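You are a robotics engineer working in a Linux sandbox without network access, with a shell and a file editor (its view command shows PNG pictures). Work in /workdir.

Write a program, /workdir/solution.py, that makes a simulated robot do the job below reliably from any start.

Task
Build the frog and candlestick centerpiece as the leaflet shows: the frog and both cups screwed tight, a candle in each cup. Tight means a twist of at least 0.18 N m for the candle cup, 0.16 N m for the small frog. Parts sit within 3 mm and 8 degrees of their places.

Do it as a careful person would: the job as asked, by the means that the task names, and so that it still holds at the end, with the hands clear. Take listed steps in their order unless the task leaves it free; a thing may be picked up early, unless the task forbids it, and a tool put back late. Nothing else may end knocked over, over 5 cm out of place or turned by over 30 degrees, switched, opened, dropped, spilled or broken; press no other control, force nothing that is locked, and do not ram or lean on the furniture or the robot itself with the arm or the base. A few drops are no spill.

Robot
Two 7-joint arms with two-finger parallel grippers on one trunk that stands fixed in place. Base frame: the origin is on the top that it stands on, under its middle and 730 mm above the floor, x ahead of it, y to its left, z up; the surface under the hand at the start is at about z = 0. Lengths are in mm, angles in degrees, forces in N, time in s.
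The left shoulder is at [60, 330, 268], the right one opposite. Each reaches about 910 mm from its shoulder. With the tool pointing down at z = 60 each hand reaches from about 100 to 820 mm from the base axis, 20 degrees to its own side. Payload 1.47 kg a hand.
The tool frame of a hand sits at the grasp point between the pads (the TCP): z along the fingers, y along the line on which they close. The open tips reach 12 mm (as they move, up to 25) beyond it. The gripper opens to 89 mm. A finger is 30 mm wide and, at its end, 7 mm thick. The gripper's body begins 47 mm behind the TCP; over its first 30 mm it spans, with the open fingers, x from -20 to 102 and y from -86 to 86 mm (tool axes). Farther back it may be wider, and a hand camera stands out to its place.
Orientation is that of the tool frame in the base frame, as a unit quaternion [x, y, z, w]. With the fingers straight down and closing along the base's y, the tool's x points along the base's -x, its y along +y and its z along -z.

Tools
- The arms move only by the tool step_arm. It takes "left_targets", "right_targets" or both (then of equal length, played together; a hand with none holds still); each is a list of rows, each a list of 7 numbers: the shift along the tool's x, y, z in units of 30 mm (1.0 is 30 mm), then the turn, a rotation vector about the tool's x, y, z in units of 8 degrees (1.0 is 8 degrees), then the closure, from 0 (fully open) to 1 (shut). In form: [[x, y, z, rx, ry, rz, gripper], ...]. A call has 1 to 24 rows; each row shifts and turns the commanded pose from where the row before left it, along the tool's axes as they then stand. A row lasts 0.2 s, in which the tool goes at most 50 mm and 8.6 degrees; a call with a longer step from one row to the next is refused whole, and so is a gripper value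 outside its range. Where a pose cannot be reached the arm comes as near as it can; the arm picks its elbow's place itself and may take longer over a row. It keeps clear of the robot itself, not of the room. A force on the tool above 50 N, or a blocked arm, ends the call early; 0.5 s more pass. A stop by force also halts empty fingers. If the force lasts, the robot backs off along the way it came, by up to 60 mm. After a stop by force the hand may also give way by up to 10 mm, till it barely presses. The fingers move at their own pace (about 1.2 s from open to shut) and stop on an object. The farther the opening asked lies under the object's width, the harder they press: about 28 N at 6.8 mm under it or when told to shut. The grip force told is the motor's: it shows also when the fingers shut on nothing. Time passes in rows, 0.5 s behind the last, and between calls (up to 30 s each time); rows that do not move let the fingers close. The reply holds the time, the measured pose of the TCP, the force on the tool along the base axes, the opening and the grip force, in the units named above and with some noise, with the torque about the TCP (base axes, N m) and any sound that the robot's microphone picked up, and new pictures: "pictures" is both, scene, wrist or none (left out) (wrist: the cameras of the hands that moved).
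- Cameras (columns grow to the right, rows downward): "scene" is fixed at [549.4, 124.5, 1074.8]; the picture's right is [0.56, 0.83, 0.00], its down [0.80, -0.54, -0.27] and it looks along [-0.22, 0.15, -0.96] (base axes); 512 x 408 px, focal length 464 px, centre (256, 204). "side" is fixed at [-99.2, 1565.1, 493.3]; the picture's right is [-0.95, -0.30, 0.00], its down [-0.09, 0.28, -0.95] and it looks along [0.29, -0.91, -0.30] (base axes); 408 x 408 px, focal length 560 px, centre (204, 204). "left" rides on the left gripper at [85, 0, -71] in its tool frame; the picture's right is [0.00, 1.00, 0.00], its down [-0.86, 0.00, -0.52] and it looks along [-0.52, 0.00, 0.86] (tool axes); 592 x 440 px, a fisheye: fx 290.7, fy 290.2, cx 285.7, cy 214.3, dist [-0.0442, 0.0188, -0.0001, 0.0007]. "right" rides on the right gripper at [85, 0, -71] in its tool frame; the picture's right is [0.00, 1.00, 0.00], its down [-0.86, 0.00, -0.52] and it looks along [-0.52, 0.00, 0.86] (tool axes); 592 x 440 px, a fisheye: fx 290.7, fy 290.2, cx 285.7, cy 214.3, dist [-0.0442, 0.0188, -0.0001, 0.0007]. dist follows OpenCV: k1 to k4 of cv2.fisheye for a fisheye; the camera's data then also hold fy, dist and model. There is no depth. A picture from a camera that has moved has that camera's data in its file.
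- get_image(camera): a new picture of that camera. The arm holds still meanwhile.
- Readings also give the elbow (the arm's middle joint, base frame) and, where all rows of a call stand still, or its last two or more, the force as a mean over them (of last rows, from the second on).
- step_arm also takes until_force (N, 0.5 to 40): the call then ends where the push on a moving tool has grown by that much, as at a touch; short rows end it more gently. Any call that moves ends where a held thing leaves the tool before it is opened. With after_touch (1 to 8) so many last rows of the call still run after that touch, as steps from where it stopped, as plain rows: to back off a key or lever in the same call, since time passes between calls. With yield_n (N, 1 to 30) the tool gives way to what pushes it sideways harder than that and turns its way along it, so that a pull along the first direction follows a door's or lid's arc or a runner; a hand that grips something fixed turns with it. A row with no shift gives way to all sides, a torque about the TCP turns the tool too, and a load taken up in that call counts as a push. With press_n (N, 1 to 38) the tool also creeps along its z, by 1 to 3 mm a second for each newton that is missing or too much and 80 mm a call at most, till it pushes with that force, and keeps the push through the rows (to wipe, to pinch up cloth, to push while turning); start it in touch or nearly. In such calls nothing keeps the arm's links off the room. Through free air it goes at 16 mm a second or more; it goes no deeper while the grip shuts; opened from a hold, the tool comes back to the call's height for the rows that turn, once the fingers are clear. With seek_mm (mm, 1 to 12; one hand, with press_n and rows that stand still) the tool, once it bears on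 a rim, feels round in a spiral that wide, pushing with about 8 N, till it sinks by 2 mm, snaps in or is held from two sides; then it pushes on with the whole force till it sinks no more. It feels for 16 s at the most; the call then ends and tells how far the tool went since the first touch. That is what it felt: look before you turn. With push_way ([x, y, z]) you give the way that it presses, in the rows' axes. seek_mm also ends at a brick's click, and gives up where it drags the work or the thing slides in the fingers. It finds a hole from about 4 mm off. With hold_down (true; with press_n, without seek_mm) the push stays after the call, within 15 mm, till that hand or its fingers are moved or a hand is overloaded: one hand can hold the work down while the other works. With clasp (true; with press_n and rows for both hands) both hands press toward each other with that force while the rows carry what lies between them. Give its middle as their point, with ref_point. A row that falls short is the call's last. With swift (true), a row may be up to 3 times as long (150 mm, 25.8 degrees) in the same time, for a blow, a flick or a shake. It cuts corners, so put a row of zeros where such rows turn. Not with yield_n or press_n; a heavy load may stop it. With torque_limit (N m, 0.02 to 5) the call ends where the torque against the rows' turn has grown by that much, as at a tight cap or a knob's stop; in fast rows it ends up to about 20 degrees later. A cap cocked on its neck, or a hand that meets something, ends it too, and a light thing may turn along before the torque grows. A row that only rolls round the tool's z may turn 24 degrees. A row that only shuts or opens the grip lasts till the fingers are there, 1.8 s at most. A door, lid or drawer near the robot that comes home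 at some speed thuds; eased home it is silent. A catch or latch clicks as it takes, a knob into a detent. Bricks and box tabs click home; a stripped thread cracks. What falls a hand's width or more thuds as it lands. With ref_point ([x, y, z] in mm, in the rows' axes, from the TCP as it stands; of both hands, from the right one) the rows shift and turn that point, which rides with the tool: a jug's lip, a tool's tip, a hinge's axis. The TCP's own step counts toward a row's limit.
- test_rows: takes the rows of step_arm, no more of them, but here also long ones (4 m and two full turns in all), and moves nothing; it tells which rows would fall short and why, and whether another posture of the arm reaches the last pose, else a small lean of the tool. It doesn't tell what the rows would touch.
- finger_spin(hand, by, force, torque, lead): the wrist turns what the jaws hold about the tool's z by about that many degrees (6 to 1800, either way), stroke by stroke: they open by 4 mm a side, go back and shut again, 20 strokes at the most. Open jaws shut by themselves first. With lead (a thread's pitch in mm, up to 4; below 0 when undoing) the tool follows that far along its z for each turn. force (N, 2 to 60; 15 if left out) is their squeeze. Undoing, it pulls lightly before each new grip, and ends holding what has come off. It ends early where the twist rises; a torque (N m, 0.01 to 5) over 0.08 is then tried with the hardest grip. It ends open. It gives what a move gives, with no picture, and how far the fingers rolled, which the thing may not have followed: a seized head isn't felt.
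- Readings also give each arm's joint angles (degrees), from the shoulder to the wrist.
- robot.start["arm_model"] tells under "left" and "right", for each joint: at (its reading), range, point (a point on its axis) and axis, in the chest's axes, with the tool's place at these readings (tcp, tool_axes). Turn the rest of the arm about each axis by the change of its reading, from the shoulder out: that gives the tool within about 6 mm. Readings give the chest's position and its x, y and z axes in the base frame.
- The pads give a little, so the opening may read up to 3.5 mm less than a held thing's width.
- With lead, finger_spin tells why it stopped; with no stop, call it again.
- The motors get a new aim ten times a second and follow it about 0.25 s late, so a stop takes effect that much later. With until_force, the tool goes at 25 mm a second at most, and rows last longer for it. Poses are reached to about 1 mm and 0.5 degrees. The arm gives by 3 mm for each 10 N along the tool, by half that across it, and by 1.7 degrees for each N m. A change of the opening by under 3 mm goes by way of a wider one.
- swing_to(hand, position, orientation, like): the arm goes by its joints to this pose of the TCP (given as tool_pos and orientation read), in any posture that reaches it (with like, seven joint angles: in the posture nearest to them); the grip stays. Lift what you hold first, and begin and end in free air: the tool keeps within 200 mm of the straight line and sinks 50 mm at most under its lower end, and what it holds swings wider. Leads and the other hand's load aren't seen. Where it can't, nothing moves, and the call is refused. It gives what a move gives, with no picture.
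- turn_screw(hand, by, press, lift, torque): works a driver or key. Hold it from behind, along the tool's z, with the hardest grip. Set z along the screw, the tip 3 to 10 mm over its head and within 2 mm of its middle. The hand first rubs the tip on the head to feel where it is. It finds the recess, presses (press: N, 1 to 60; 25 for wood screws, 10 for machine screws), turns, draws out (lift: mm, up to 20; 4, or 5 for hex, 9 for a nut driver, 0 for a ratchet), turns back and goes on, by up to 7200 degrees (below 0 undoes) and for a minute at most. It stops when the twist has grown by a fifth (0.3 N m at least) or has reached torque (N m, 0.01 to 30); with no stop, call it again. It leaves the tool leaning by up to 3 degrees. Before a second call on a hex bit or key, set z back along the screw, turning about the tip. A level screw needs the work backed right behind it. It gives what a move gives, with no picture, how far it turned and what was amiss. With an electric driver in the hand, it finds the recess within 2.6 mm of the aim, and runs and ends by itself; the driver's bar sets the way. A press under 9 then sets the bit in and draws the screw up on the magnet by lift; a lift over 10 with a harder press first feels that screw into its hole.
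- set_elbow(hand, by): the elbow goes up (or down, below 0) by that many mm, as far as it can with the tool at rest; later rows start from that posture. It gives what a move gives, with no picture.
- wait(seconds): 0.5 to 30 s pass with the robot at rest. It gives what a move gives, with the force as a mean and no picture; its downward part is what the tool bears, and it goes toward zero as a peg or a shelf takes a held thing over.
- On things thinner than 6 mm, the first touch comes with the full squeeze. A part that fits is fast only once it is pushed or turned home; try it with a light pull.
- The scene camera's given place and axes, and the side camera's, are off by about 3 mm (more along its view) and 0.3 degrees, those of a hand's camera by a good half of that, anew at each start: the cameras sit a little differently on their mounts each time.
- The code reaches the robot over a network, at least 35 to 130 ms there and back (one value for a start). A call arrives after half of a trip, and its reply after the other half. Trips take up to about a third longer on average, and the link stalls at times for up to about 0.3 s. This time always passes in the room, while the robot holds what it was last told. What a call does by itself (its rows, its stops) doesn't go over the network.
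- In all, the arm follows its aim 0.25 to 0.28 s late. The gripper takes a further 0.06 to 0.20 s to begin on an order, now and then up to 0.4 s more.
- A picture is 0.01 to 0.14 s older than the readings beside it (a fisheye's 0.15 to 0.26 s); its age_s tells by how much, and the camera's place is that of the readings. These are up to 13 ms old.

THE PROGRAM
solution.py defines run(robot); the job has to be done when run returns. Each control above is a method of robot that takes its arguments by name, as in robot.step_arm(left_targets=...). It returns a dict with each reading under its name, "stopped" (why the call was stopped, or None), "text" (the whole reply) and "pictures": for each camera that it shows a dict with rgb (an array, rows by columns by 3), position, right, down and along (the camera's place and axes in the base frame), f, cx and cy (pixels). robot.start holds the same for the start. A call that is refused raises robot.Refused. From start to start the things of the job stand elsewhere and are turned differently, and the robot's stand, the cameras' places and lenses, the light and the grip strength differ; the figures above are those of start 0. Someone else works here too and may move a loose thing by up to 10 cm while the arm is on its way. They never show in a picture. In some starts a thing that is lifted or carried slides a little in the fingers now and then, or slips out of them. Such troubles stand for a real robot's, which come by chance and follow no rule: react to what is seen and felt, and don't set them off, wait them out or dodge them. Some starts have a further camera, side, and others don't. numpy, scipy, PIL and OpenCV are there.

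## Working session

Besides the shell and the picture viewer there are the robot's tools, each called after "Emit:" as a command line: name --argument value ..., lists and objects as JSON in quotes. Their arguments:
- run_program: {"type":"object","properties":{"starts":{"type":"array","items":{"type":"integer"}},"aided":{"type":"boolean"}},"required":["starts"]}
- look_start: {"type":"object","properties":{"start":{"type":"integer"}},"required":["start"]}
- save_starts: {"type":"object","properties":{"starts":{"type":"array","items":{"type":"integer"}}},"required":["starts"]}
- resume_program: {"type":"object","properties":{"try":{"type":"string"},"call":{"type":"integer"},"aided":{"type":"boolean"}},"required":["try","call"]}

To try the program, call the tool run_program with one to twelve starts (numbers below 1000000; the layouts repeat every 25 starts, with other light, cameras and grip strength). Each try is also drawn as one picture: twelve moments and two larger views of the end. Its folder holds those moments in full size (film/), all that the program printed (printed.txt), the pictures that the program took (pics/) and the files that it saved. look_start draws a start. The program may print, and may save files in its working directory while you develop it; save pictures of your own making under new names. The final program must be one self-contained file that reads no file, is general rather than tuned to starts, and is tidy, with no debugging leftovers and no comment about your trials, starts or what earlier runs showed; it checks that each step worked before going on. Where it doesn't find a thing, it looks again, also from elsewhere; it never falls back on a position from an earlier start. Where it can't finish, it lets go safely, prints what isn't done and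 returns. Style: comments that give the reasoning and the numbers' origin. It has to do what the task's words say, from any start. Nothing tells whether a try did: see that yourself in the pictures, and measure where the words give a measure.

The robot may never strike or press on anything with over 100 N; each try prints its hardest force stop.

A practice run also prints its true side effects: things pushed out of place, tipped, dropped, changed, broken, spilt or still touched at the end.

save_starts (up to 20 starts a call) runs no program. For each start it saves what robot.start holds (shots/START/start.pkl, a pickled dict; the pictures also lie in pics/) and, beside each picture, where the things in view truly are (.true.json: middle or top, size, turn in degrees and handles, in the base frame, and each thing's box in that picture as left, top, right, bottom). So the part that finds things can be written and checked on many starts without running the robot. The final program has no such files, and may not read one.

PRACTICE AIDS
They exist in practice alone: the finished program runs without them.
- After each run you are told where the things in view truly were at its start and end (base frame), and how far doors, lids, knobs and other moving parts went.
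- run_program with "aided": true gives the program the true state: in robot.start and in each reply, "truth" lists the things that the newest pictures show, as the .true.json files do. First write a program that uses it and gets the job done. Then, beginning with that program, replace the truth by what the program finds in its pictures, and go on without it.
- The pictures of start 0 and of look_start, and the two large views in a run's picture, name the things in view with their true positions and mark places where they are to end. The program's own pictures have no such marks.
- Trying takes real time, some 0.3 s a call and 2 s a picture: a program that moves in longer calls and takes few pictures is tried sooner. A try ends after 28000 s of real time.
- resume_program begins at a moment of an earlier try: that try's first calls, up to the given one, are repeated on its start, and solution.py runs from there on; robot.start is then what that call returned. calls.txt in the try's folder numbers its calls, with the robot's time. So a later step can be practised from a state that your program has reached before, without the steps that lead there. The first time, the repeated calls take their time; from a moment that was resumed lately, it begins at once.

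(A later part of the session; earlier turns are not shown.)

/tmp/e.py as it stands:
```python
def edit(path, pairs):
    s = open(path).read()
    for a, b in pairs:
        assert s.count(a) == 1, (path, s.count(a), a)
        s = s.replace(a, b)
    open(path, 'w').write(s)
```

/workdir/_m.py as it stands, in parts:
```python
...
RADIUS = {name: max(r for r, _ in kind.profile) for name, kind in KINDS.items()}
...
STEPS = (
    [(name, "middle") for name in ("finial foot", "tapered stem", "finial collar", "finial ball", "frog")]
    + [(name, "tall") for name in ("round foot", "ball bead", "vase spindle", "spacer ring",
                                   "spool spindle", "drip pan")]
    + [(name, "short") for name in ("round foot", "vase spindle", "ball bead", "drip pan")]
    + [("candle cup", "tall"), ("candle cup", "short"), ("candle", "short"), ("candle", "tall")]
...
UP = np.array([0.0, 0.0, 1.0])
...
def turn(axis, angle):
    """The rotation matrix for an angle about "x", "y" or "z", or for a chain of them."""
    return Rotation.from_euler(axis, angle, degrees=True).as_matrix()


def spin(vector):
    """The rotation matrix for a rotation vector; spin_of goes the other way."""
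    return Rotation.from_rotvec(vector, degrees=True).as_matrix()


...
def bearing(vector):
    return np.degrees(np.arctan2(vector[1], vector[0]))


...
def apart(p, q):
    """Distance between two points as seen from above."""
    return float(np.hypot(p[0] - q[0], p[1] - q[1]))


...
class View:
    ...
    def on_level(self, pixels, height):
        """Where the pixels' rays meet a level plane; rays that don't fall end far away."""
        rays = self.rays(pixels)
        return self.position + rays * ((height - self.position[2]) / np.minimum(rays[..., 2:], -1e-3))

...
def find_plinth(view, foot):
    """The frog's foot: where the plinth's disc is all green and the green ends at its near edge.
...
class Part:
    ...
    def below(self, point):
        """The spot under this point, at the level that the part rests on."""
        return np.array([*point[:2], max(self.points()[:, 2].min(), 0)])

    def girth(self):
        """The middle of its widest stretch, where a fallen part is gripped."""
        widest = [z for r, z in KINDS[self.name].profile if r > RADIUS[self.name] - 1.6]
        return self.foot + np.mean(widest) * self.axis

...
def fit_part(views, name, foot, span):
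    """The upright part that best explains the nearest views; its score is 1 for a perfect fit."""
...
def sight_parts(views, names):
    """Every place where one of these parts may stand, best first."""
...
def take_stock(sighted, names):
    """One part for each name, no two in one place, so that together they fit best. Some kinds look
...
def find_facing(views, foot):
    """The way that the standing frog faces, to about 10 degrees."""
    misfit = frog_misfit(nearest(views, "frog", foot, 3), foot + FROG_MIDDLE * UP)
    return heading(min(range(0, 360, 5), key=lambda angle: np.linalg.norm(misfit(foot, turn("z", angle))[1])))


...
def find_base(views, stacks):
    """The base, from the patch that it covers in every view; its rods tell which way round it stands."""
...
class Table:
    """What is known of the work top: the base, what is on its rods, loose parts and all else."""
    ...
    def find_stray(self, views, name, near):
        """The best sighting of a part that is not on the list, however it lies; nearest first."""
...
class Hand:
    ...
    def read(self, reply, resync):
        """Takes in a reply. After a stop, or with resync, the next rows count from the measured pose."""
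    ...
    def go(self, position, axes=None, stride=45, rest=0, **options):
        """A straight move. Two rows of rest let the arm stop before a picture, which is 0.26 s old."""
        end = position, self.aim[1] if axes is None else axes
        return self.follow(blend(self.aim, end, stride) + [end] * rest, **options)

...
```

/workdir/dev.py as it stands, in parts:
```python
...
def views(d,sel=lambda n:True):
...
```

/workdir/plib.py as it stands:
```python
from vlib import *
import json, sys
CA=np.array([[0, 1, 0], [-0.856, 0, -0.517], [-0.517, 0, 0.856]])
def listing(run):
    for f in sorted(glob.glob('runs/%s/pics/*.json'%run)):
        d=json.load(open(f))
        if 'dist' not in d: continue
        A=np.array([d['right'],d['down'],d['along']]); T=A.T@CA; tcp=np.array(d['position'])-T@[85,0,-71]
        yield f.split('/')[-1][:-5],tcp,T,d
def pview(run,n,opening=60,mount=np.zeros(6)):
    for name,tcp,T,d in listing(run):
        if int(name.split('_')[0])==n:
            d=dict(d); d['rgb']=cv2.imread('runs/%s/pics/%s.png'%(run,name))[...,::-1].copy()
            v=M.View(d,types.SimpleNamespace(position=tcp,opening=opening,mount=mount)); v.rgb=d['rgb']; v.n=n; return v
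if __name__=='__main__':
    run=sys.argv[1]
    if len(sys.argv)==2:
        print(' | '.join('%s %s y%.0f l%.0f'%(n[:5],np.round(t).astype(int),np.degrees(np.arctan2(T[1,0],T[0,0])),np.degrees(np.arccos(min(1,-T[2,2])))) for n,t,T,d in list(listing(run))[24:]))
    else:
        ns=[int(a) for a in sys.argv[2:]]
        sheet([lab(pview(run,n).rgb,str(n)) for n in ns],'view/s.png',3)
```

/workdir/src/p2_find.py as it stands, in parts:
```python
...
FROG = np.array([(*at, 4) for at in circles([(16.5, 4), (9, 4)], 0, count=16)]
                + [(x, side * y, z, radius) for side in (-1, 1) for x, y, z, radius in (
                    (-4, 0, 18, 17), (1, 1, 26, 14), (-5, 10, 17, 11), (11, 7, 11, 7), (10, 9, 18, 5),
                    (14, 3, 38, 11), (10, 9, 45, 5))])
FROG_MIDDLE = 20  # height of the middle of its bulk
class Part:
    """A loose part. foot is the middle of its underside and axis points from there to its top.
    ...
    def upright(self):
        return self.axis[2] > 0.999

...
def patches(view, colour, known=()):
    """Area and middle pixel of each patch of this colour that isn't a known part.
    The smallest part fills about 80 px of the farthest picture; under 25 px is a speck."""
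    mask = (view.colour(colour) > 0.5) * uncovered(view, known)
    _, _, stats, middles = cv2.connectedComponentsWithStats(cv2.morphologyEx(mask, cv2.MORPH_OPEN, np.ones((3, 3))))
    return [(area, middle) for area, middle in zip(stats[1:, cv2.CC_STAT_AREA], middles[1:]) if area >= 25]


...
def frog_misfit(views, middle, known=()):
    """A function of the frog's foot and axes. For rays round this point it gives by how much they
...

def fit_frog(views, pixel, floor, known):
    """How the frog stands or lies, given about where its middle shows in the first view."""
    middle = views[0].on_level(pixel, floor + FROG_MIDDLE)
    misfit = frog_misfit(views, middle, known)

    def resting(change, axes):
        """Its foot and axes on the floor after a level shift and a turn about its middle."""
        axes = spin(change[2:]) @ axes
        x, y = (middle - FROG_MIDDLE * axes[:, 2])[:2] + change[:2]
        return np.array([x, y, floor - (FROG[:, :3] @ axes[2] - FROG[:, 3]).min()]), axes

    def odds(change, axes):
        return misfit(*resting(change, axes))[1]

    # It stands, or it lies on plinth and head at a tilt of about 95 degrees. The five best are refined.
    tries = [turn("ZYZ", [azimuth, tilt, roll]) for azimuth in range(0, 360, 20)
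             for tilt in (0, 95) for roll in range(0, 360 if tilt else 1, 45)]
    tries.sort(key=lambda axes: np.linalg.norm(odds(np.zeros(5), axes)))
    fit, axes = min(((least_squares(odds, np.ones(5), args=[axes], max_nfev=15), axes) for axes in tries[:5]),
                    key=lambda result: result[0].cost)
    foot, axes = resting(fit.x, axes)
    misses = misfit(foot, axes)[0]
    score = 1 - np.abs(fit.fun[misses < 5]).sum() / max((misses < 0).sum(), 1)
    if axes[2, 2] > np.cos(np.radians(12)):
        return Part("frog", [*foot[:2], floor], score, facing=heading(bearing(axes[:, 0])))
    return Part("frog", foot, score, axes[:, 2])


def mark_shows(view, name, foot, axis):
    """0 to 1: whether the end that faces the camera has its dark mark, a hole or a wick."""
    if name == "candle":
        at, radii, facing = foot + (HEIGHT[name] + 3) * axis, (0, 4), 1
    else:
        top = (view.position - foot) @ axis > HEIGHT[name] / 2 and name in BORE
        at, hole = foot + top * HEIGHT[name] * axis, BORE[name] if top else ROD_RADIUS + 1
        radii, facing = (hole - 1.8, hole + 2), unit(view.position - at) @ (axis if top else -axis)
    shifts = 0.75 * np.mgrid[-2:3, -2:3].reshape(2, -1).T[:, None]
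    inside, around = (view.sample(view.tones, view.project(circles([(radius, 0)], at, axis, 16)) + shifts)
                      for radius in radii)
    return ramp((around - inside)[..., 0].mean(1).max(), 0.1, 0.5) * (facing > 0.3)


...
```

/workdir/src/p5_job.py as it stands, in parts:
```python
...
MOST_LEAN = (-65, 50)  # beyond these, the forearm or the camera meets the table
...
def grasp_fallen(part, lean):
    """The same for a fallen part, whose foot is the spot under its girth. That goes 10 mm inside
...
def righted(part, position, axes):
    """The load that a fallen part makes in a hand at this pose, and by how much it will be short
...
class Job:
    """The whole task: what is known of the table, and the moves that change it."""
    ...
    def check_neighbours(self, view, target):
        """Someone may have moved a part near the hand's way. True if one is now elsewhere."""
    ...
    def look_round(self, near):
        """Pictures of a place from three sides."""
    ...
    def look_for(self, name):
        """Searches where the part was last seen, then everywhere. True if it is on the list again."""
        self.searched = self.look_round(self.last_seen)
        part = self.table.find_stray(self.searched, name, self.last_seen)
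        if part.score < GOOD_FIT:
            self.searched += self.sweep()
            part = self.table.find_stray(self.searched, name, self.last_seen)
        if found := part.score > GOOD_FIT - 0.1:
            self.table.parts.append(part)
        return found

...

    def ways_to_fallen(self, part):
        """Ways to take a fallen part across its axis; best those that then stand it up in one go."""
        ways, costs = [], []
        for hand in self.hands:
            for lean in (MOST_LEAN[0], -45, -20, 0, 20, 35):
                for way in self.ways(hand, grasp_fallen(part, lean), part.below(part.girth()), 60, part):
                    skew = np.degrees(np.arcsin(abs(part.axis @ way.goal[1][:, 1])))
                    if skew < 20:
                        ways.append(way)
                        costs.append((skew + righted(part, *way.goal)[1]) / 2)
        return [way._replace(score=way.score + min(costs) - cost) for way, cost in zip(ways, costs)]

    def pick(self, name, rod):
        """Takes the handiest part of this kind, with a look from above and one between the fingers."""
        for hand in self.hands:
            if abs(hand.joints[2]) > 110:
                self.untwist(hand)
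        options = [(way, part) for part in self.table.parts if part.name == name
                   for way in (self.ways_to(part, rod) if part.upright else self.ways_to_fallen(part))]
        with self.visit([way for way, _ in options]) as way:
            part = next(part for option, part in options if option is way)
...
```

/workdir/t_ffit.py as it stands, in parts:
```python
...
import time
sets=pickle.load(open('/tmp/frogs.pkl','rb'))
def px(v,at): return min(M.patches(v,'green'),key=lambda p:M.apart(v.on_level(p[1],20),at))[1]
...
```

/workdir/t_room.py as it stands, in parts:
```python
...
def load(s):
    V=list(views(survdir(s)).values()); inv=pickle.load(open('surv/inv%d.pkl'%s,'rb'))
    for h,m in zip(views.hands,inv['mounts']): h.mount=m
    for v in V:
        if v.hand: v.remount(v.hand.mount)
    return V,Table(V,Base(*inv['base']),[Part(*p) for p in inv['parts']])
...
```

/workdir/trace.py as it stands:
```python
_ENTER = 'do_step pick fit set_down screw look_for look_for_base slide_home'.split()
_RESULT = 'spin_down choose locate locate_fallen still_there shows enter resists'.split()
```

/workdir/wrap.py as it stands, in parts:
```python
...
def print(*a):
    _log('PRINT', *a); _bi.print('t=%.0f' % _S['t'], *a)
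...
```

```bash
cd /workdir && python3 - <<'EOF'
import sys, re; sys.path.insert(0,'/tmp')
from e import edit
s=open('src/p2_find.py').read()
old=s[s.index('def fit_frog'):s.index('def mark_shows')]
new='''def fit_frog(views, pixel, floor, known):
    """How the frog rests, given about where its middle shows in the first view. It stands, leans on
    something, or lies on plinth and head at a tilt of about 95 degrees."""
    middle = views[0].on_level(pixel, floor + FROG_MIDDLE)
    misfit = frog_misfit(views, middle, known)

    def resting(change, azimuth, tilt, roll):
        """Its foot and axes after a level shift and a turn about its middle; a standing frog stays upright."""
        axes = spin(change[2:] * (1 if tilt else UP)) @ turn("ZYZ", [azimuth, tilt, roll])
        x, y = (middle - FROG_MIDDLE * axes[:, 2])[:2] + change[:2]
        return np.array([x, y, floor - (FROG[:, :3] @ axes[2] - FROG[:, 3]).min()]), axes

    def odds(change, *angles):
        return misfit(*resting(change, *angles))[1]

    # For each tilt, the three best of a coarse search are refined.
    fits = []
    for tilt in (0, 50, 95):
        poses = [(azimuth, tilt, roll) for azimuth in range(0, 360, 20) for roll in range(0, 360 if tilt else 1, 45)]
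        poses.sort(key=lambda angles: np.linalg.norm(odds(np.zeros(5), *angles)))
        fits += [(least_squares(odds, np.ones(5), args=angles, max_nfev=15), angles) for angles in poses[:3]]
    # A tilted fit has two freedoms more, so it has to be better by a quarter.
    fit, angles = min(fits, key=lambda result: result[0].cost * (1 if result[1][1] else 0.75))
    foot, axes = resting(fit.x, *angles)
    misses = misfit(foot, axes)[0]
    score = 1 - np.abs(fit.fun[misses < 5]).sum() / max((misses < 0).sum(), 1)
    return Part("frog", foot, score, axis=axes[:, 2], facing=axes[:, 0])


'''
edit('src/p2_find.py',[(old,new)])
EOF
cat > t_ffit2.py <<'EOF'
from plib import *
sets=pickle.load(open('/tmp/frogs.pkl','rb'))
def px(v,at): return min(M.patches(v,'green'),key=lambda p:M.apart(v.on_level(p[1],20),at))[1]
L=[]; ls=M.least_squares
def spy(f,x,args,**k):
    r=ls(f,x,args=args,**k); L.append(r.cost); return r
M.least_squares=spy
T=[]
mids=dict(A=[232,-205],B=[294,-130],C=[412,-77],D=[374,-54])
for run,vs,foot,f in sets:
    L.clear(); p=M.fit_frog(vs[:3],px(vs[0],mids.get(run,foot)),0,[]); T.append(round(min(L[3:])/min(L[:3]),2))
print(*T)
EOF
export OMP_NUM_THREADS=1; (python3 t_ffit2.py & python3 t_ffit.py | head -24; wait)
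```

```text
2.34 1.33 1.06 3.83 3.88 5.08 4.16 2.59 1.78 2.84 4.16 3.13 3.33 2.84 3.73 1.77 3.64 4.54 2.49 4.44 5.01 3.4 1.31 3.8 2.95 1.91 2.12 4.32 4.08 5.59 5.18 4.21 2.54 2.83 0.47 0.33 0.31 0.3
min [  0.83   1.     0.49  -8.43  -7.07 -68.43] 
max [ 0.94  1.    2.5  12.96 13.98 11.73] 
sd [ 0.02  0.    0.49  4.63  4.35 12.66] 1.0491003359065336
A [ 235. -198.   21.] az -113 tilt 100 s 0.85
     323 [ 234. -199.   21.] az -113 tilt 99 s 0.86 edge 0.40 col 0.84
     328 [ 234. -199.   21.] az -112 tilt 100 s 0.86 edge 0.46 col 0.88
B [ 300. -121.   21.] az -123 tilt 90 s 0.85
     404 [ 300. -122.   23.] az -125 tilt 94 s 0.88 edge 0.36 col 0.83
     413 [ 298. -121.   20.] az -121 tilt 93 s 0.88 edge 0.40 col 0.76
     421 [ 299. -121.   23.] az -123 tilt 94 s 0.89 edge 0.36 col 0.75
     427 [ 299. -122.   20.] az -122 tilt 94 s 0.89 edge 0.42 col 0.78
     432 [ 300. -121.   21.] az -123 tilt 91 s 0.86 edge 0.35 col 0.69
     440 [ 299. -121.   21.] az -123 tilt 91 s 0.89 edge 0.34 col 0.71
     445 [ 299. -121.   20.] az -122 tilt 92 s 0.89 edge 0.35 col 0.72
C [418. -68.  20.] az -138 tilt 94 s 0.85
     545 [417. -68.  21.] az -139 tilt 97 s 0.89 edge 0.33 col 0.72
     550 [417. -68.  21.] az -138 tilt 98 s 0.88 edge 0.35 col 0.78
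D [379. -48.  21.] az -133 tilt 92 s 0.85
     634 [379. -48.  20.] az -134 tilt 88 s 0.89 edge 0.33 col 0.70
     639 [379. -47.  20.] az -133 tilt 92 s 0.88 edge 0.34 col 0.77
```

```bash
cd /workdir && cat > t_ffit3.py <<'EOF'
from plib import *
sets=pickle.load(open('/tmp/frogs.pkl','rb'))
mids=dict(A=[232,-205],B=[294,-130],C=[412,-77],D=[374,-54])
def px(v,at): return min(M.patches(v,'green'),key=lambda p:M.apart(v.on_level(p[1],20),at))[1]
def sc(v,foot):
    seen=M.fit_part([v],'frog',foot,10); foot=M.find_plinth(v,seen.foot)
    mf=M.frog_misfit([v],foot+[0,0,20]); f=M.find_facing([v],foot)
    mi,od=mf(foot,M.turn('z',M.bearing(f)))
    return round(1-np.abs(od[mi<5]).sum()/(mi<0).sum(),2),round(seen.score,2)
print(*sorted('%.2f/%.2f'%sc(vs[3],foot) for run,vs,foot,f in sets[:-4]))
print(*sorted('%.2f/%.2f'%sc(v,v.on_level(px(v,mids[run]),22)*[1,1,0]) for run,vs,foot,f in sets[-4:] for v in vs[3:] if v.tcp[2]>45))
EOF
export OMP_NUM_THREADS=1; python3 t_ffit3.py; cat t_plan2.py | head -40; cat exp_fall.py | head -70
```

```text
0.86/0.55 0.88/0.59 0.88/0.60 0.88/0.63 0.88/0.65 0.88/0.66 0.89/0.63 0.89/0.65 0.90/0.54 0.90/0.55 0.90/0.56 0.90/0.58 0.90/0.58 0.90/0.58 0.90/0.59 0.90/0.61 0.91/0.55 0.91/0.57 0.91/0.58 0.91/0.58 0.91/0.60 0.91/0.60 0.91/0.60 0.91/0.61 0.91/0.61 0.91/0.62 0.91/0.62 0.92/0.57 0.92/0.61 0.92/0.61 0.92/0.63 0.92/0.65 0.92/0.65 0.92/0.67
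0.64/0.37 0.68/0.45 0.68/0.57 0.69/0.53 0.73/0.52 0.73/0.52 0.78/0.60 0.80/0.60 0.80/0.61 0.81/0.51
from t_fall import *
import pickle
np.set_printoptions(precision=1,suppress=True)
class R:
    start=pickle.load(open(glob.glob('shots/*/start.pkl')[0],'rb')); start['stopped']=None; start.setdefault('text','')
def table_for(run):
    t=table_of(run,24); return M.Table([load(run,n) for n in range(1,24)],t.base,t.parts)
if __name__=='__main__':
  for run in sys.argv[1:]:
    T=table_for(run); J=M.Job(R); J.table=T; txt=[]; t0=time.time()
    for name,rod in M.STEPS:
        best=[]
        for rad in (52,-200):
            M.FOREARM_RADIUS=rad
            opts=[(w,p) for p in T.parts if p.name==name for w in J.ways_to(p,rod)]
            best.append(max(opts,key=lambda o:o[0].score) if opts else (None,None))
        M.FOREARM_RADIUS=52
        w,p=best[0]
        if w is None: txt.append(name+' NONE'); T.base.stacks[rod].append(name); continue
        T.parts.remove(p); J.busy=w.hand; b=max([x.score for x in J.rod_ways(w.hand,w.load,rod)],default=None)
        if w.score<3 or w.score<best[1][0].score-0.5 or b is None or b<3: txt.append('%s%s %s l%d s%.0f/%.0f%s'%(name.split()[-1],tuple(int(v) for v in p.foot[:2]),w.hand.side[0],w.load.lean,w.score,best[1][0].score,' RELAY' if b is None else ' rod%.0f'%b if b<3 else ''))
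        T.base.stacks[rod].append(name)
    print(run,'%.0fs'%(time.time()-t0),' | '.join(txt),flush=True)
_POOL = ['candle', 'candle cup', 'vase spindle', 'round foot', 'finial ball', 'drip pan', 'ball bead', 'finial foot', 'tapered stem', 'candle cup', 'spool spindle', 'frog', 'candle']
def _exp(robot):
    job = Job(robot); job.survey()
    seed = int(abs(robot.start['right_tool_pos'][0] * 10) + abs(robot.start['left_tool_pos'][1] * 10)); rng = np.random.default_rng(seed)
    for name in list(dict.fromkeys(str(n) for n in rng.permutation(_POOL)))[:4]:
        job.tried = []; flat = HEIGHT[name] < 20
        job.ways_to = lambda part, rod: [w for h in job.hands for l in ((30,) if flat else (0, 10, -10)) for w in job.ways(h, grasp(name, l), part.foot, 70, part)]
        for _ in range(2):
            try: job.pick(name, 'middle'); break
            except Setback as e: print(name, e)
        hand = job.holder()
        if not hand:
            if [p.name for p in job.table.parts].count(name) < [s[0] for s in STEPS].count(name): job.look_for(name)
            continue
        load = hand.load; axis = up_at(load.lean); lean = -75 if flat else float(rng.choice([-65, 55])); up = up_at(lean)
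        shape = hand_shape(hand.opening); middle = load.foot + axis * HEIGHT[name] / 2
        low = min((circles(KINDS[name].profile, load.foot, axis) @ up).min() - 3, (shape[:, :3] @ up - shape[:, 3] - 6).min())
        hand.load = Load(name, middle + (low - middle @ up) * up, lean, True)
        _log('TOPPLE', name); rounds = 0
        for _ in range(12):
            try:
                job.check_load()
                if job.holder(): job.set_down(job.holder(), 'middle'); continue
                if [p.name for p in job.table.parts].count(name) < [s[0] for s in STEPS].count(name):
                    ok = job.look_for(name); p = job.table.parts[-1]
                    _log('FOUND', name, ok, _fmt(p), 'pic', job.searched[0].number, _truth([t['name'] for t in _S['truth'] or [] if t['name'].endswith(name)], p.middle()))
                    if not ok: break
                fallen = [p for p in job.table.parts if p.name == name and not p.upright]
                if not fallen or rounds == 4: break
                job.ways_to = lambda part, rod: []
                job.pick(name, 'middle'); rounds += 1
            except Setback as e: print(name, e)
        _log('RESULT', name, 'rounds', rounds)
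        if job.holder(): break
    job.stand_clear()
def run(robot):
    try: _exp(_Robot(robot))
    except Exception: _log(_tb.format_exc()); raise
```

```bash
cd /workdir && python3 - <<'EOF'
import sys, re; sys.path.insert(0,'/tmp')
from e import edit
s=open('src/p5_job.py').read()
old=s[s.index('    def ways_to_fallen'):s.index('    def pick(')]
new='''    def ways_to_fallen(self, part):
        """Ways to take a fallen part. Best are those across its axis that then stand it up in one go.
        Any other that gets the fingers round it costs a detour: it brings the part to a roomier spot."""
        ways, faults, points = [], [], part.points()
        for hand in self.hands:
            for lean in (MOST_LEAN[0], -45, -20, 0, 20, 35):
                for way in self.ways(hand, grasp_fallen(part, lean), part.below(part.girth()), 60, part):
                    jaws = way.goal[1][:, 1]
                    skew = np.degrees(np.arcsin(min(abs(part.axis @ jaws), 1)))
                    if skew < 20 or np.ptp(points @ jaws) < 2 * RADIUS[part.name] + 2:
                        ways.append(way)
                        faults.append(skew + righted(part, *way.goal)[1])
        # Two degrees cost a mm of room; beyond 30 the detour is likely anyway, and more count for little.
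        costs = np.interp(np.array(faults) - min(faults, default=0), [0, 30, 180], [0, 15, 25])
        return [way._replace(score=way.score - cost) for way, cost in zip(ways, costs)]

'''
edit('src/p5_job.py',[(old,new),
('''        self.searched = self.look_round(self.last_seen)
        part =''','''        self.searched = self.look_round(self.last_seen)
        for view in self.searched:  # a falling part may have shoved others aside
            self.check_neighbours(view, None)
        part =''')])
EOF
cat > t_99.py <<'EOF'
from plib import *
np.set_printoptions(precision=1,suppress=True)
class R:
    start=pickle.load(open(glob.glob('shots/*/start.pkl')[0],'rb')); start['stopped']=None; start.setdefault('text','')
def setup(run,done):
    ns=[int(n.split('_')[0]) for n,*_ in listing(run)][2:24]; vs=[pview(run,n,89) for n in ns]
    names=[n for n,_ in M.STEPS]; parts=M.take_stock(M.sight_parts(vs,set(names)),names)
    T=M.Table(vs,M.find_base(vs,{r:[] for r in M.RODS}),parts); J=M.Job(R); J.table=T
    return J,T
def show(J,p):
    print(p.name,p.middle(),p.axis.round(2),round(p.score,2))
    for w in sorted(J.ways_to_fallen(p),key=lambda w:-w.score)[:6]:
        print('  %.1f %s lean %d yaw %.0f skew %.0f short %.0f'%(w.score,w.hand.side,w.load.lean,M.bearing(w.goal[1][:,0]),np.degrees(np.arcsin(abs(p.axis@w.goal[1][:,1]))),M.righted(p,*w.goal)[1]))
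if __name__=='__main__':
    run='047_start99'; J,T=setup(run,3)
    for n,r in M.STEPS[:4]:
        T.parts=[p for p in T.parts if p.name!=n]
    T.base.stacks['middle']=[n for n,_ in M.STEPS[:3]]
    vs=[pview(run,n,89) for n in (207,209,211)]
    show(J,T.find_stray(vs,'finial ball',np.array([428,-203,0.])))
    old=[p.foot.copy() for p in T.parts]
    print([J.check_neighbours(v,None) for v in vs],[(p.name,o,p.foot) for p,o in zip(T.parts,old) if M.apart(o,p.foot)>1])
    print([round(M.fit_part([v],'vase spindle',np.array([361,-157,0.]),5).score,2) for v in vs])
    show(J,T.find_stray(vs,'finial ball',np.array([428,-203,0.])))
EOF
export OMP_NUM_THREADS=1; time python3 t_99.py
```

```text
finial ball [ 382.9 -125.1   27.6] [-0.7  0.5  0.5] 1.02
  -11.8 right lean 0 yaw 32 skew 55 short 0
  -13.5 right lean 0 yaw 82 skew 52 short 0
  -13.6 left lean 0 yaw -105 skew 57 short 0
  -13.7 left lean 0 yaw 35 skew 57 short 0
  -13.7 left lean 0 yaw -145 skew 57 short 0
  -14.8 right lean 0 yaw -98 skew 52 short 0
[True, False, False] [('vase spindle', array([ 361.2, -157.3,    0. ]), array([ 341.3, -158.7,    0. ]))]
[np.float64(0.21), np.float64(0.38), np.float64(0.33)]
finial ball [ 382.9 -125.1   27.6] [-0.7  0.5  0.5] 1.02
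  -2.8 right lean 0 yaw 62 skew 62 short 0
  -3.1 left lean 0 yaw -115 skew 61 short 0
  -4.1 left lean 0 yaw 65 skew 61 short 0
  -5.8 right lean 0 yaw 72 skew 58 short 0
  -6.6 left lean 0 yaw -125 skew 63 short 0
  -6.8 right lean 0 yaw 52 skew 63 short 0
real	0m8.830s
user	0m8.608s
sys	0m0.275s
```

```bash
cd /workdir && grep -l "does not go down" runs/0[34]*/printed.txt; for r in 047_start96 047_start200; do python3 plib.py $r | tr '|' '\n' | sed -n 16,31p | tr '\n' '|'; echo; done
```

```text
runs/030_start43/printed.txt
runs/030_start46/printed.txt
runs/047_start200/printed.txt
runs/047_start96/printed.txt
 171_l [ 384 -277  111] y-62 l0 | 176_l [ 381 -276   32] y-62 l1 | 185_l [349  69 219] y-42 l0 | 191_l [350  67 164] y-42 l0 | 201_l [349  66 222] y-102 l0 | 206_l [350  66 165] y-102 l0 | 215_l [351  67 221] y-102 l1 | 220_l [458  15 119] y-29 l0 | 227_l [455  15  25] y-29 l0 | 229_l [455  15  25] y-29 l1 | 236_l [351  67 212] y57 l0 | 243_l [350  65 156] y57 l0 | 261_l [345  74 212] y29 l2 | 267_l [316 434  82] y23 l0 | 272_l [318 435  24] y22 l0 | 283_l [345 176 262] y-28 l0 |
 181_l [461 238 112] y-23 l0 | 184_l [422 247 270] y-113 l0 | 187_l [423 246 269] y-13 l0 | 189_l [422 248 269] y87 l0 | 195_l [426 188 113] y-10 l0 | 200_l [428 191  31] y-10 l0 | 211_l [346 379 224] y10 l0 | 215_l [346 379 164] y10 l0 | 225_l [346 379 221] y-50 l0 | 231_l [346 378 164] y-50 l0 | 239_l [347 380 220] y-50 l2 | 244_l [458 505 122] y-26 l0 | 249_l [455 502  24] y-26 l1 | 251_l [455 502  24] y-26 l0 | 260_l [345 376 209] y110 l0 | 267_l [346 379 156] y110 l0 |
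```

```bash
cd /workdir && md5sum solution.py && ls && cat build.sh && diff -r old/src_046 src | head -400
```

```text
a2c126ef273fc184abfc046f64e3ab76  solution.py
_m.py
_old.py
base_exp.py
both.sh
build.sh
cal0.py
camlib.py
colstat.py
dev.py
exp_a.py
exp_base.py
exp_drop.py
exp_elbow.py
exp_elbow2.py
exp_fall.py
exp_flange.py
exp_frog.py
exp_near.py
exp_pull.py
exp_torque.py
exp_weak.py
fit1.py
kin.py
mont.py
old
pics
plib.py
prof.py
proto_common.py
proto_fall.py
runs
shots
solution.py
src
start0
surv
t_99.py
t_bore.py
t_cal.py
t_cal2.py
t_cand.py
t_close.py
t_cls.py
t_end.py
t_equiv.py
t_face0.py
t_face1.py
t_face2.py
t_face3.py
t_face4.py
t_face5.py
t_face6.py
t_fall.py
t_fall2.py
t_fall3.py
t_fdata.py
t_ffit.py
t_ffit2.py
t_ffit3.py
t_fmodel.py
t_frog2.py
t_frogpics.py
t_inset.py
t_inv.py
t_leaf.py
t_leaf2.py
t_mos.py
t_ov.py
t_over.py
t_plan.py
t_plan2.py
t_pole.py
t_pull.py
t_refit.py
t_ring.py
t_room.py
t_seek.py
t_sheet.py
t_sits.py
t_slide.py
t_slide2.py
t_surv.py
t_surv2.py
t_tq.py
t_tri.py
t_weak.py
t_x.py
trace.py
truthlib.py
view
vlib.py
wrap.py
#!/bin/bash
cd /workdir
cat src/p*.py > solution.py
if [ "$1" != final ]; then cat trace.py wrap.py >> solution.py; [ -n "$1" ] && cat $1 >> solution.py; fi
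python3 -c "import solution" && wc -l solution.py
diff -r old/src_046/p0_head.py src/p0_head.py
76c76
<     """The rotation matrix for an angle about "x", "y" or "z"."""
---
>     """The rotation matrix for an angle about "x", "y" or "z", or for a chain of them."""
diff -r old/src_046/p2_find.py src/p2_find.py
8a9,15
> # The frog as balls (x, y, z, radius), facing along x, fitted to its outline in close-up pictures:
> # the plinth, then for each side rump, chest, thigh, foot, leg, head and eye.
> FROG = np.array([(*at, 4) for at in circles([(16.5, 4), (9, 4)], 0, count=16)]
>                 + [(x, side * y, z, radius) for side in (-1, 1) for x, y, z, radius in (
>                     (-4, 0, 18, 17), (1, 1, 26, 14), (-5, 10, 17, 11), (11, 7, 11, 7), (10, 9, 18, 5),
>                     (14, 3, 38, 11), (10, 9, 45, 5))])
> FROG_MIDDLE = 20  # height of the middle of its bulk
31c38
<         return np.array([*point[:2], self.points()[:, 2].min()])
---
>         return np.array([*point[:2], max(self.points()[:, 2].min(), 0)])
51,54c58,60
< def patches(view, colour, known=()):
<     """Area and middle pixel of each patch of this colour, without what the known parts cover.
<     The smallest part fills about 80 px of the farthest picture; under 25 px is a speck."""
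<     mask = (view.colour(colour) > 0.5) * view.usable
---
> def uncovered(view, known):
>     """The picture's usable pixels, without those that the known parts cover."""
>     mask = view.usable.copy()
57a64,70
>     return mask
> 
> 
> def patches(view, colour, known=()):
>     """Area and middle pixel of each patch of this colour that isn't a known part.
>     The smallest part fills about 80 px of the farthest picture; under 25 px is a speck."""
>     mask = (view.colour(colour) > 0.5) * uncovered(view, known)
152a166,188
> def frog_misfit(views, middle, known=()):
>     """A function of the frog's foot and axes. For rays round this point it gives by how much they
>     miss the frog's balls, and how far that is at odds with the green seen along them (-1 to 1)."""
>     sights, grid = [], np.mgrid[-45:46:2.5, -45:46:2.5].reshape(2, -1).T
>     for view in views:
>         along = unit(middle - view.position)
>         across = unit(np.cross(along, view.axes[1]))
>         spots = middle + grid @ [across, np.cross(along, across)]
>         spots = spots[view.sample(uncovered(view, known), view.project(spots)) > 0]
>         if len(spots):
>             sights.append((view.position, unit(spots - view.position), view.colour("green", view.project(spots))))
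> 
>     def misfit(foot, axes):
>         misses, odds = [[]], [[]]
>         for eye, rays, green in sights:
>             balls = foot + FROG[:, :3] @ axes.T - eye
>             misses.append((np.sqrt(np.abs((balls ** 2).sum(1) - (rays @ balls.T) ** 2)) - FROG[:, 3]).min(1))
>             odds.append(ramp(misses[-1], 1.5, -1.5) - green)
>         return np.concatenate(misses), np.concatenate(odds)
> 
>     return misfit
> 
> 
154,164c190,221
<     """The way that the standing frog faces, to about 20 degrees. Two balls, one for its body and
<     one for its head, are turned till they cover the most green and the least else."""
<     centres, radii, angles = np.array([[-1, 0, 11], [11, 0, 35]]), np.array([22, 14]), np.arange(0, 360, 10)
<     spots, scores = foot + np.mgrid[-50:51:2, -50:51:2, 28:29].reshape(3, -1).T, np.zeros(len(angles))
<     for view in nearest(views, "frog", foot, 3):
<         rays, pixels = unit(spots - view.position)[:, None], view.project(spots)
<         votes = (2 * view.colour("green", pixels) - 1) * view.sees(pixels)
<         for index, angle in enumerate(angles):
<             misses = np.linalg.norm(np.cross(rays, foot + centres @ turn("z", angle).T - view.position), axis=-1)
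<             scores[index] += ramp((misses - radii).min(1), 1, -1) @ votes
<     return heading(angles[scores.argmax()])
---
>     """The way that the standing frog faces, to about 10 degrees."""
>     misfit = frog_misfit(nearest(views, "frog", foot, 3), foot + FROG_MIDDLE * UP)
>     return heading(min(range(0, 360, 5), key=lambda angle: np.linalg.norm(misfit(foot, turn("z", angle))[1])))
> 
> 
> def fit_frog(views, pixel, floor, known):
>     """How the frog rests, given about where its middle shows in the first view. It stands, leans on
>     something, or lies on plinth and head at a tilt of about 95 degrees."""
>     middle = views[0].on_level(pixel, floor + FROG_MIDDLE)
>     misfit = frog_misfit(views, middle, known)
> 
>     def resting(change, azimuth, tilt, roll):
>         """Its foot and axes after a level shift and a turn about its middle; a standing frog stays upright."""
>         axes = spin(change[2:] * (1 if tilt else UP)) @ turn("ZYZ", [azimuth, tilt, roll])
>         x, y = (middle - FROG_MIDDLE * axes[:, 2])[:2] + change[:2]
>         return np.array([x, y, floor - (FROG[:, :3] @ axes[2] - FROG[:, 3]).min()]), axes
> 
>     def odds(change, *angles):
>         return misfit(*resting(change, *angles))[1]
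> 
>     # For each tilt, the three best of a coarse search are refined.
>     fits = []
>     for tilt in (0, 50, 95):
>         poses = [(azimuth, tilt, roll) for azimuth in range(0, 360, 20) for roll in range(0, 360 if tilt else 1, 45)]
>         poses.sort(key=lambda angles: np.linalg.norm(odds(np.zeros(5), *angles)))
>         fits += [(least_squares(odds, np.ones(5), args=angles, max_nfev=15), angles) for angles in poses[:3]]
>     # A tilted fit has two freedoms more, so it has to be better by a quarter.
>     fit, angles = min(fits, key=lambda result: result[0].cost * (1 if result[1][1] else 0.75))
>     foot, axes = resting(fit.x, *angles)
>     misses = misfit(foot, axes)[0]
>     score = 1 - np.abs(fit.fun[misses < 5]).sum() / max((misses < 0).sum(), 1)
>     return Part("frog", foot, score, axis=axes[:, 2], facing=axes[:, 0])
196,197c253,254
<     """The pose that best explains the views, for a part whose middle shows at about this pixel of
<     the first one. Outline and colour score as in fit_part; the mark tells one end from the other."""
---
>     """The pose that best explains the views, for a round part whose middle shows at about this pixel
>     of the first one. Outline and colour score as in fit_part; the mark tells one end from the other."""
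diff -r old/src_046/p3_table.py src/p3_table.py
131a132,137
>     def fit_stray(self, views, name, pixel, floor):
>         """The pose of a part that may have fallen. The frog has to be told from the green stack."""
>         if name == "frog":
>             return fit_frog(views, pixel, floor, self.base.parts())
>         return fit_fallen(views, name, pixel, floor)
> 
148,150c154,156
<                 part = fit_fallen([view, *others], name, pixel, spot[2])
<                 # Many things fit a single view or lie among the clutter; the frog fits only roughly.
<                 part.score += 0.1 * (name == "frog") - 0.1 * (not others) - 0.1 * self.clutter[cell_of(spot)]
---
>                 part = self.fit_stray([view, *others], name, pixel, spot[2])
>                 # Many things fit a single view, or lie among the clutter.
>                 part.score -= 0.1 * (not others) + 0.1 * self.clutter[cell_of(spot)]
diff -r old/src_046/p5_job.py src/p5_job.py
253a254,255
>         for view in self.searched:  # a falling part may have shoved others aside
>             self.check_neighbours(view, None)
258,259d259
<         if name == "frog":
<             part.facing = find_facing(self.searched, part.foot)
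307,308c307,308
<         seen = fit_fallen(views, part.name, view.project(part.middle()), part.below(part.foot)[2])
<         part.foot, part.axis = seen.foot, seen.axis
---
>         seen = self.table.fit_stray(views, part.name, view.project(part.middle()), part.below(part.foot)[2])
>         part.foot, part.axis, part.facing = seen.foot, seen.axis, seen.facing
367,368c367,369
<         """Ways to take a fallen part across its axis; best those that then stand it up in one go."""
<         ways, costs = [], []
---
>         """Ways to take a fallen part. Best are those across its axis that then stand it up in one go.
>         Any other that gets the fingers round it costs a detour: it brings the part to a roomier spot."""
>         ways, faults, points = [], [], part.points()
372,373c373,375
<                     skew = np.degrees(np.arcsin(abs(part.axis @ way.goal[1][:, 1])))
<                     if skew < 20:
---
>                     jaws = way.goal[1][:, 1]
>                     skew = np.degrees(np.arcsin(min(abs(part.axis @ jaws), 1)))
>                     if skew < 20 or np.ptp(points @ jaws) < 2 * RADIUS[part.name] + 2:
375,376c377,380
<                         costs.append((skew + righted(part, *way.goal)[1]) / 2)
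<         return [way._replace(score=way.score + min(costs) - cost) for way, cost in zip(ways, costs)]
---
>                         faults.append(skew + righted(part, *way.goal)[1])
>         # Two degrees cost a mm of room; beyond 30 the detour is likely anyway, and more count for little.
>         costs = np.interp(np.array(faults) - min(faults, default=0), [0, 30, 180], [0, 15, 25])
>         return [way._replace(score=way.score - cost) for way, cost in zip(ways, costs)]
```

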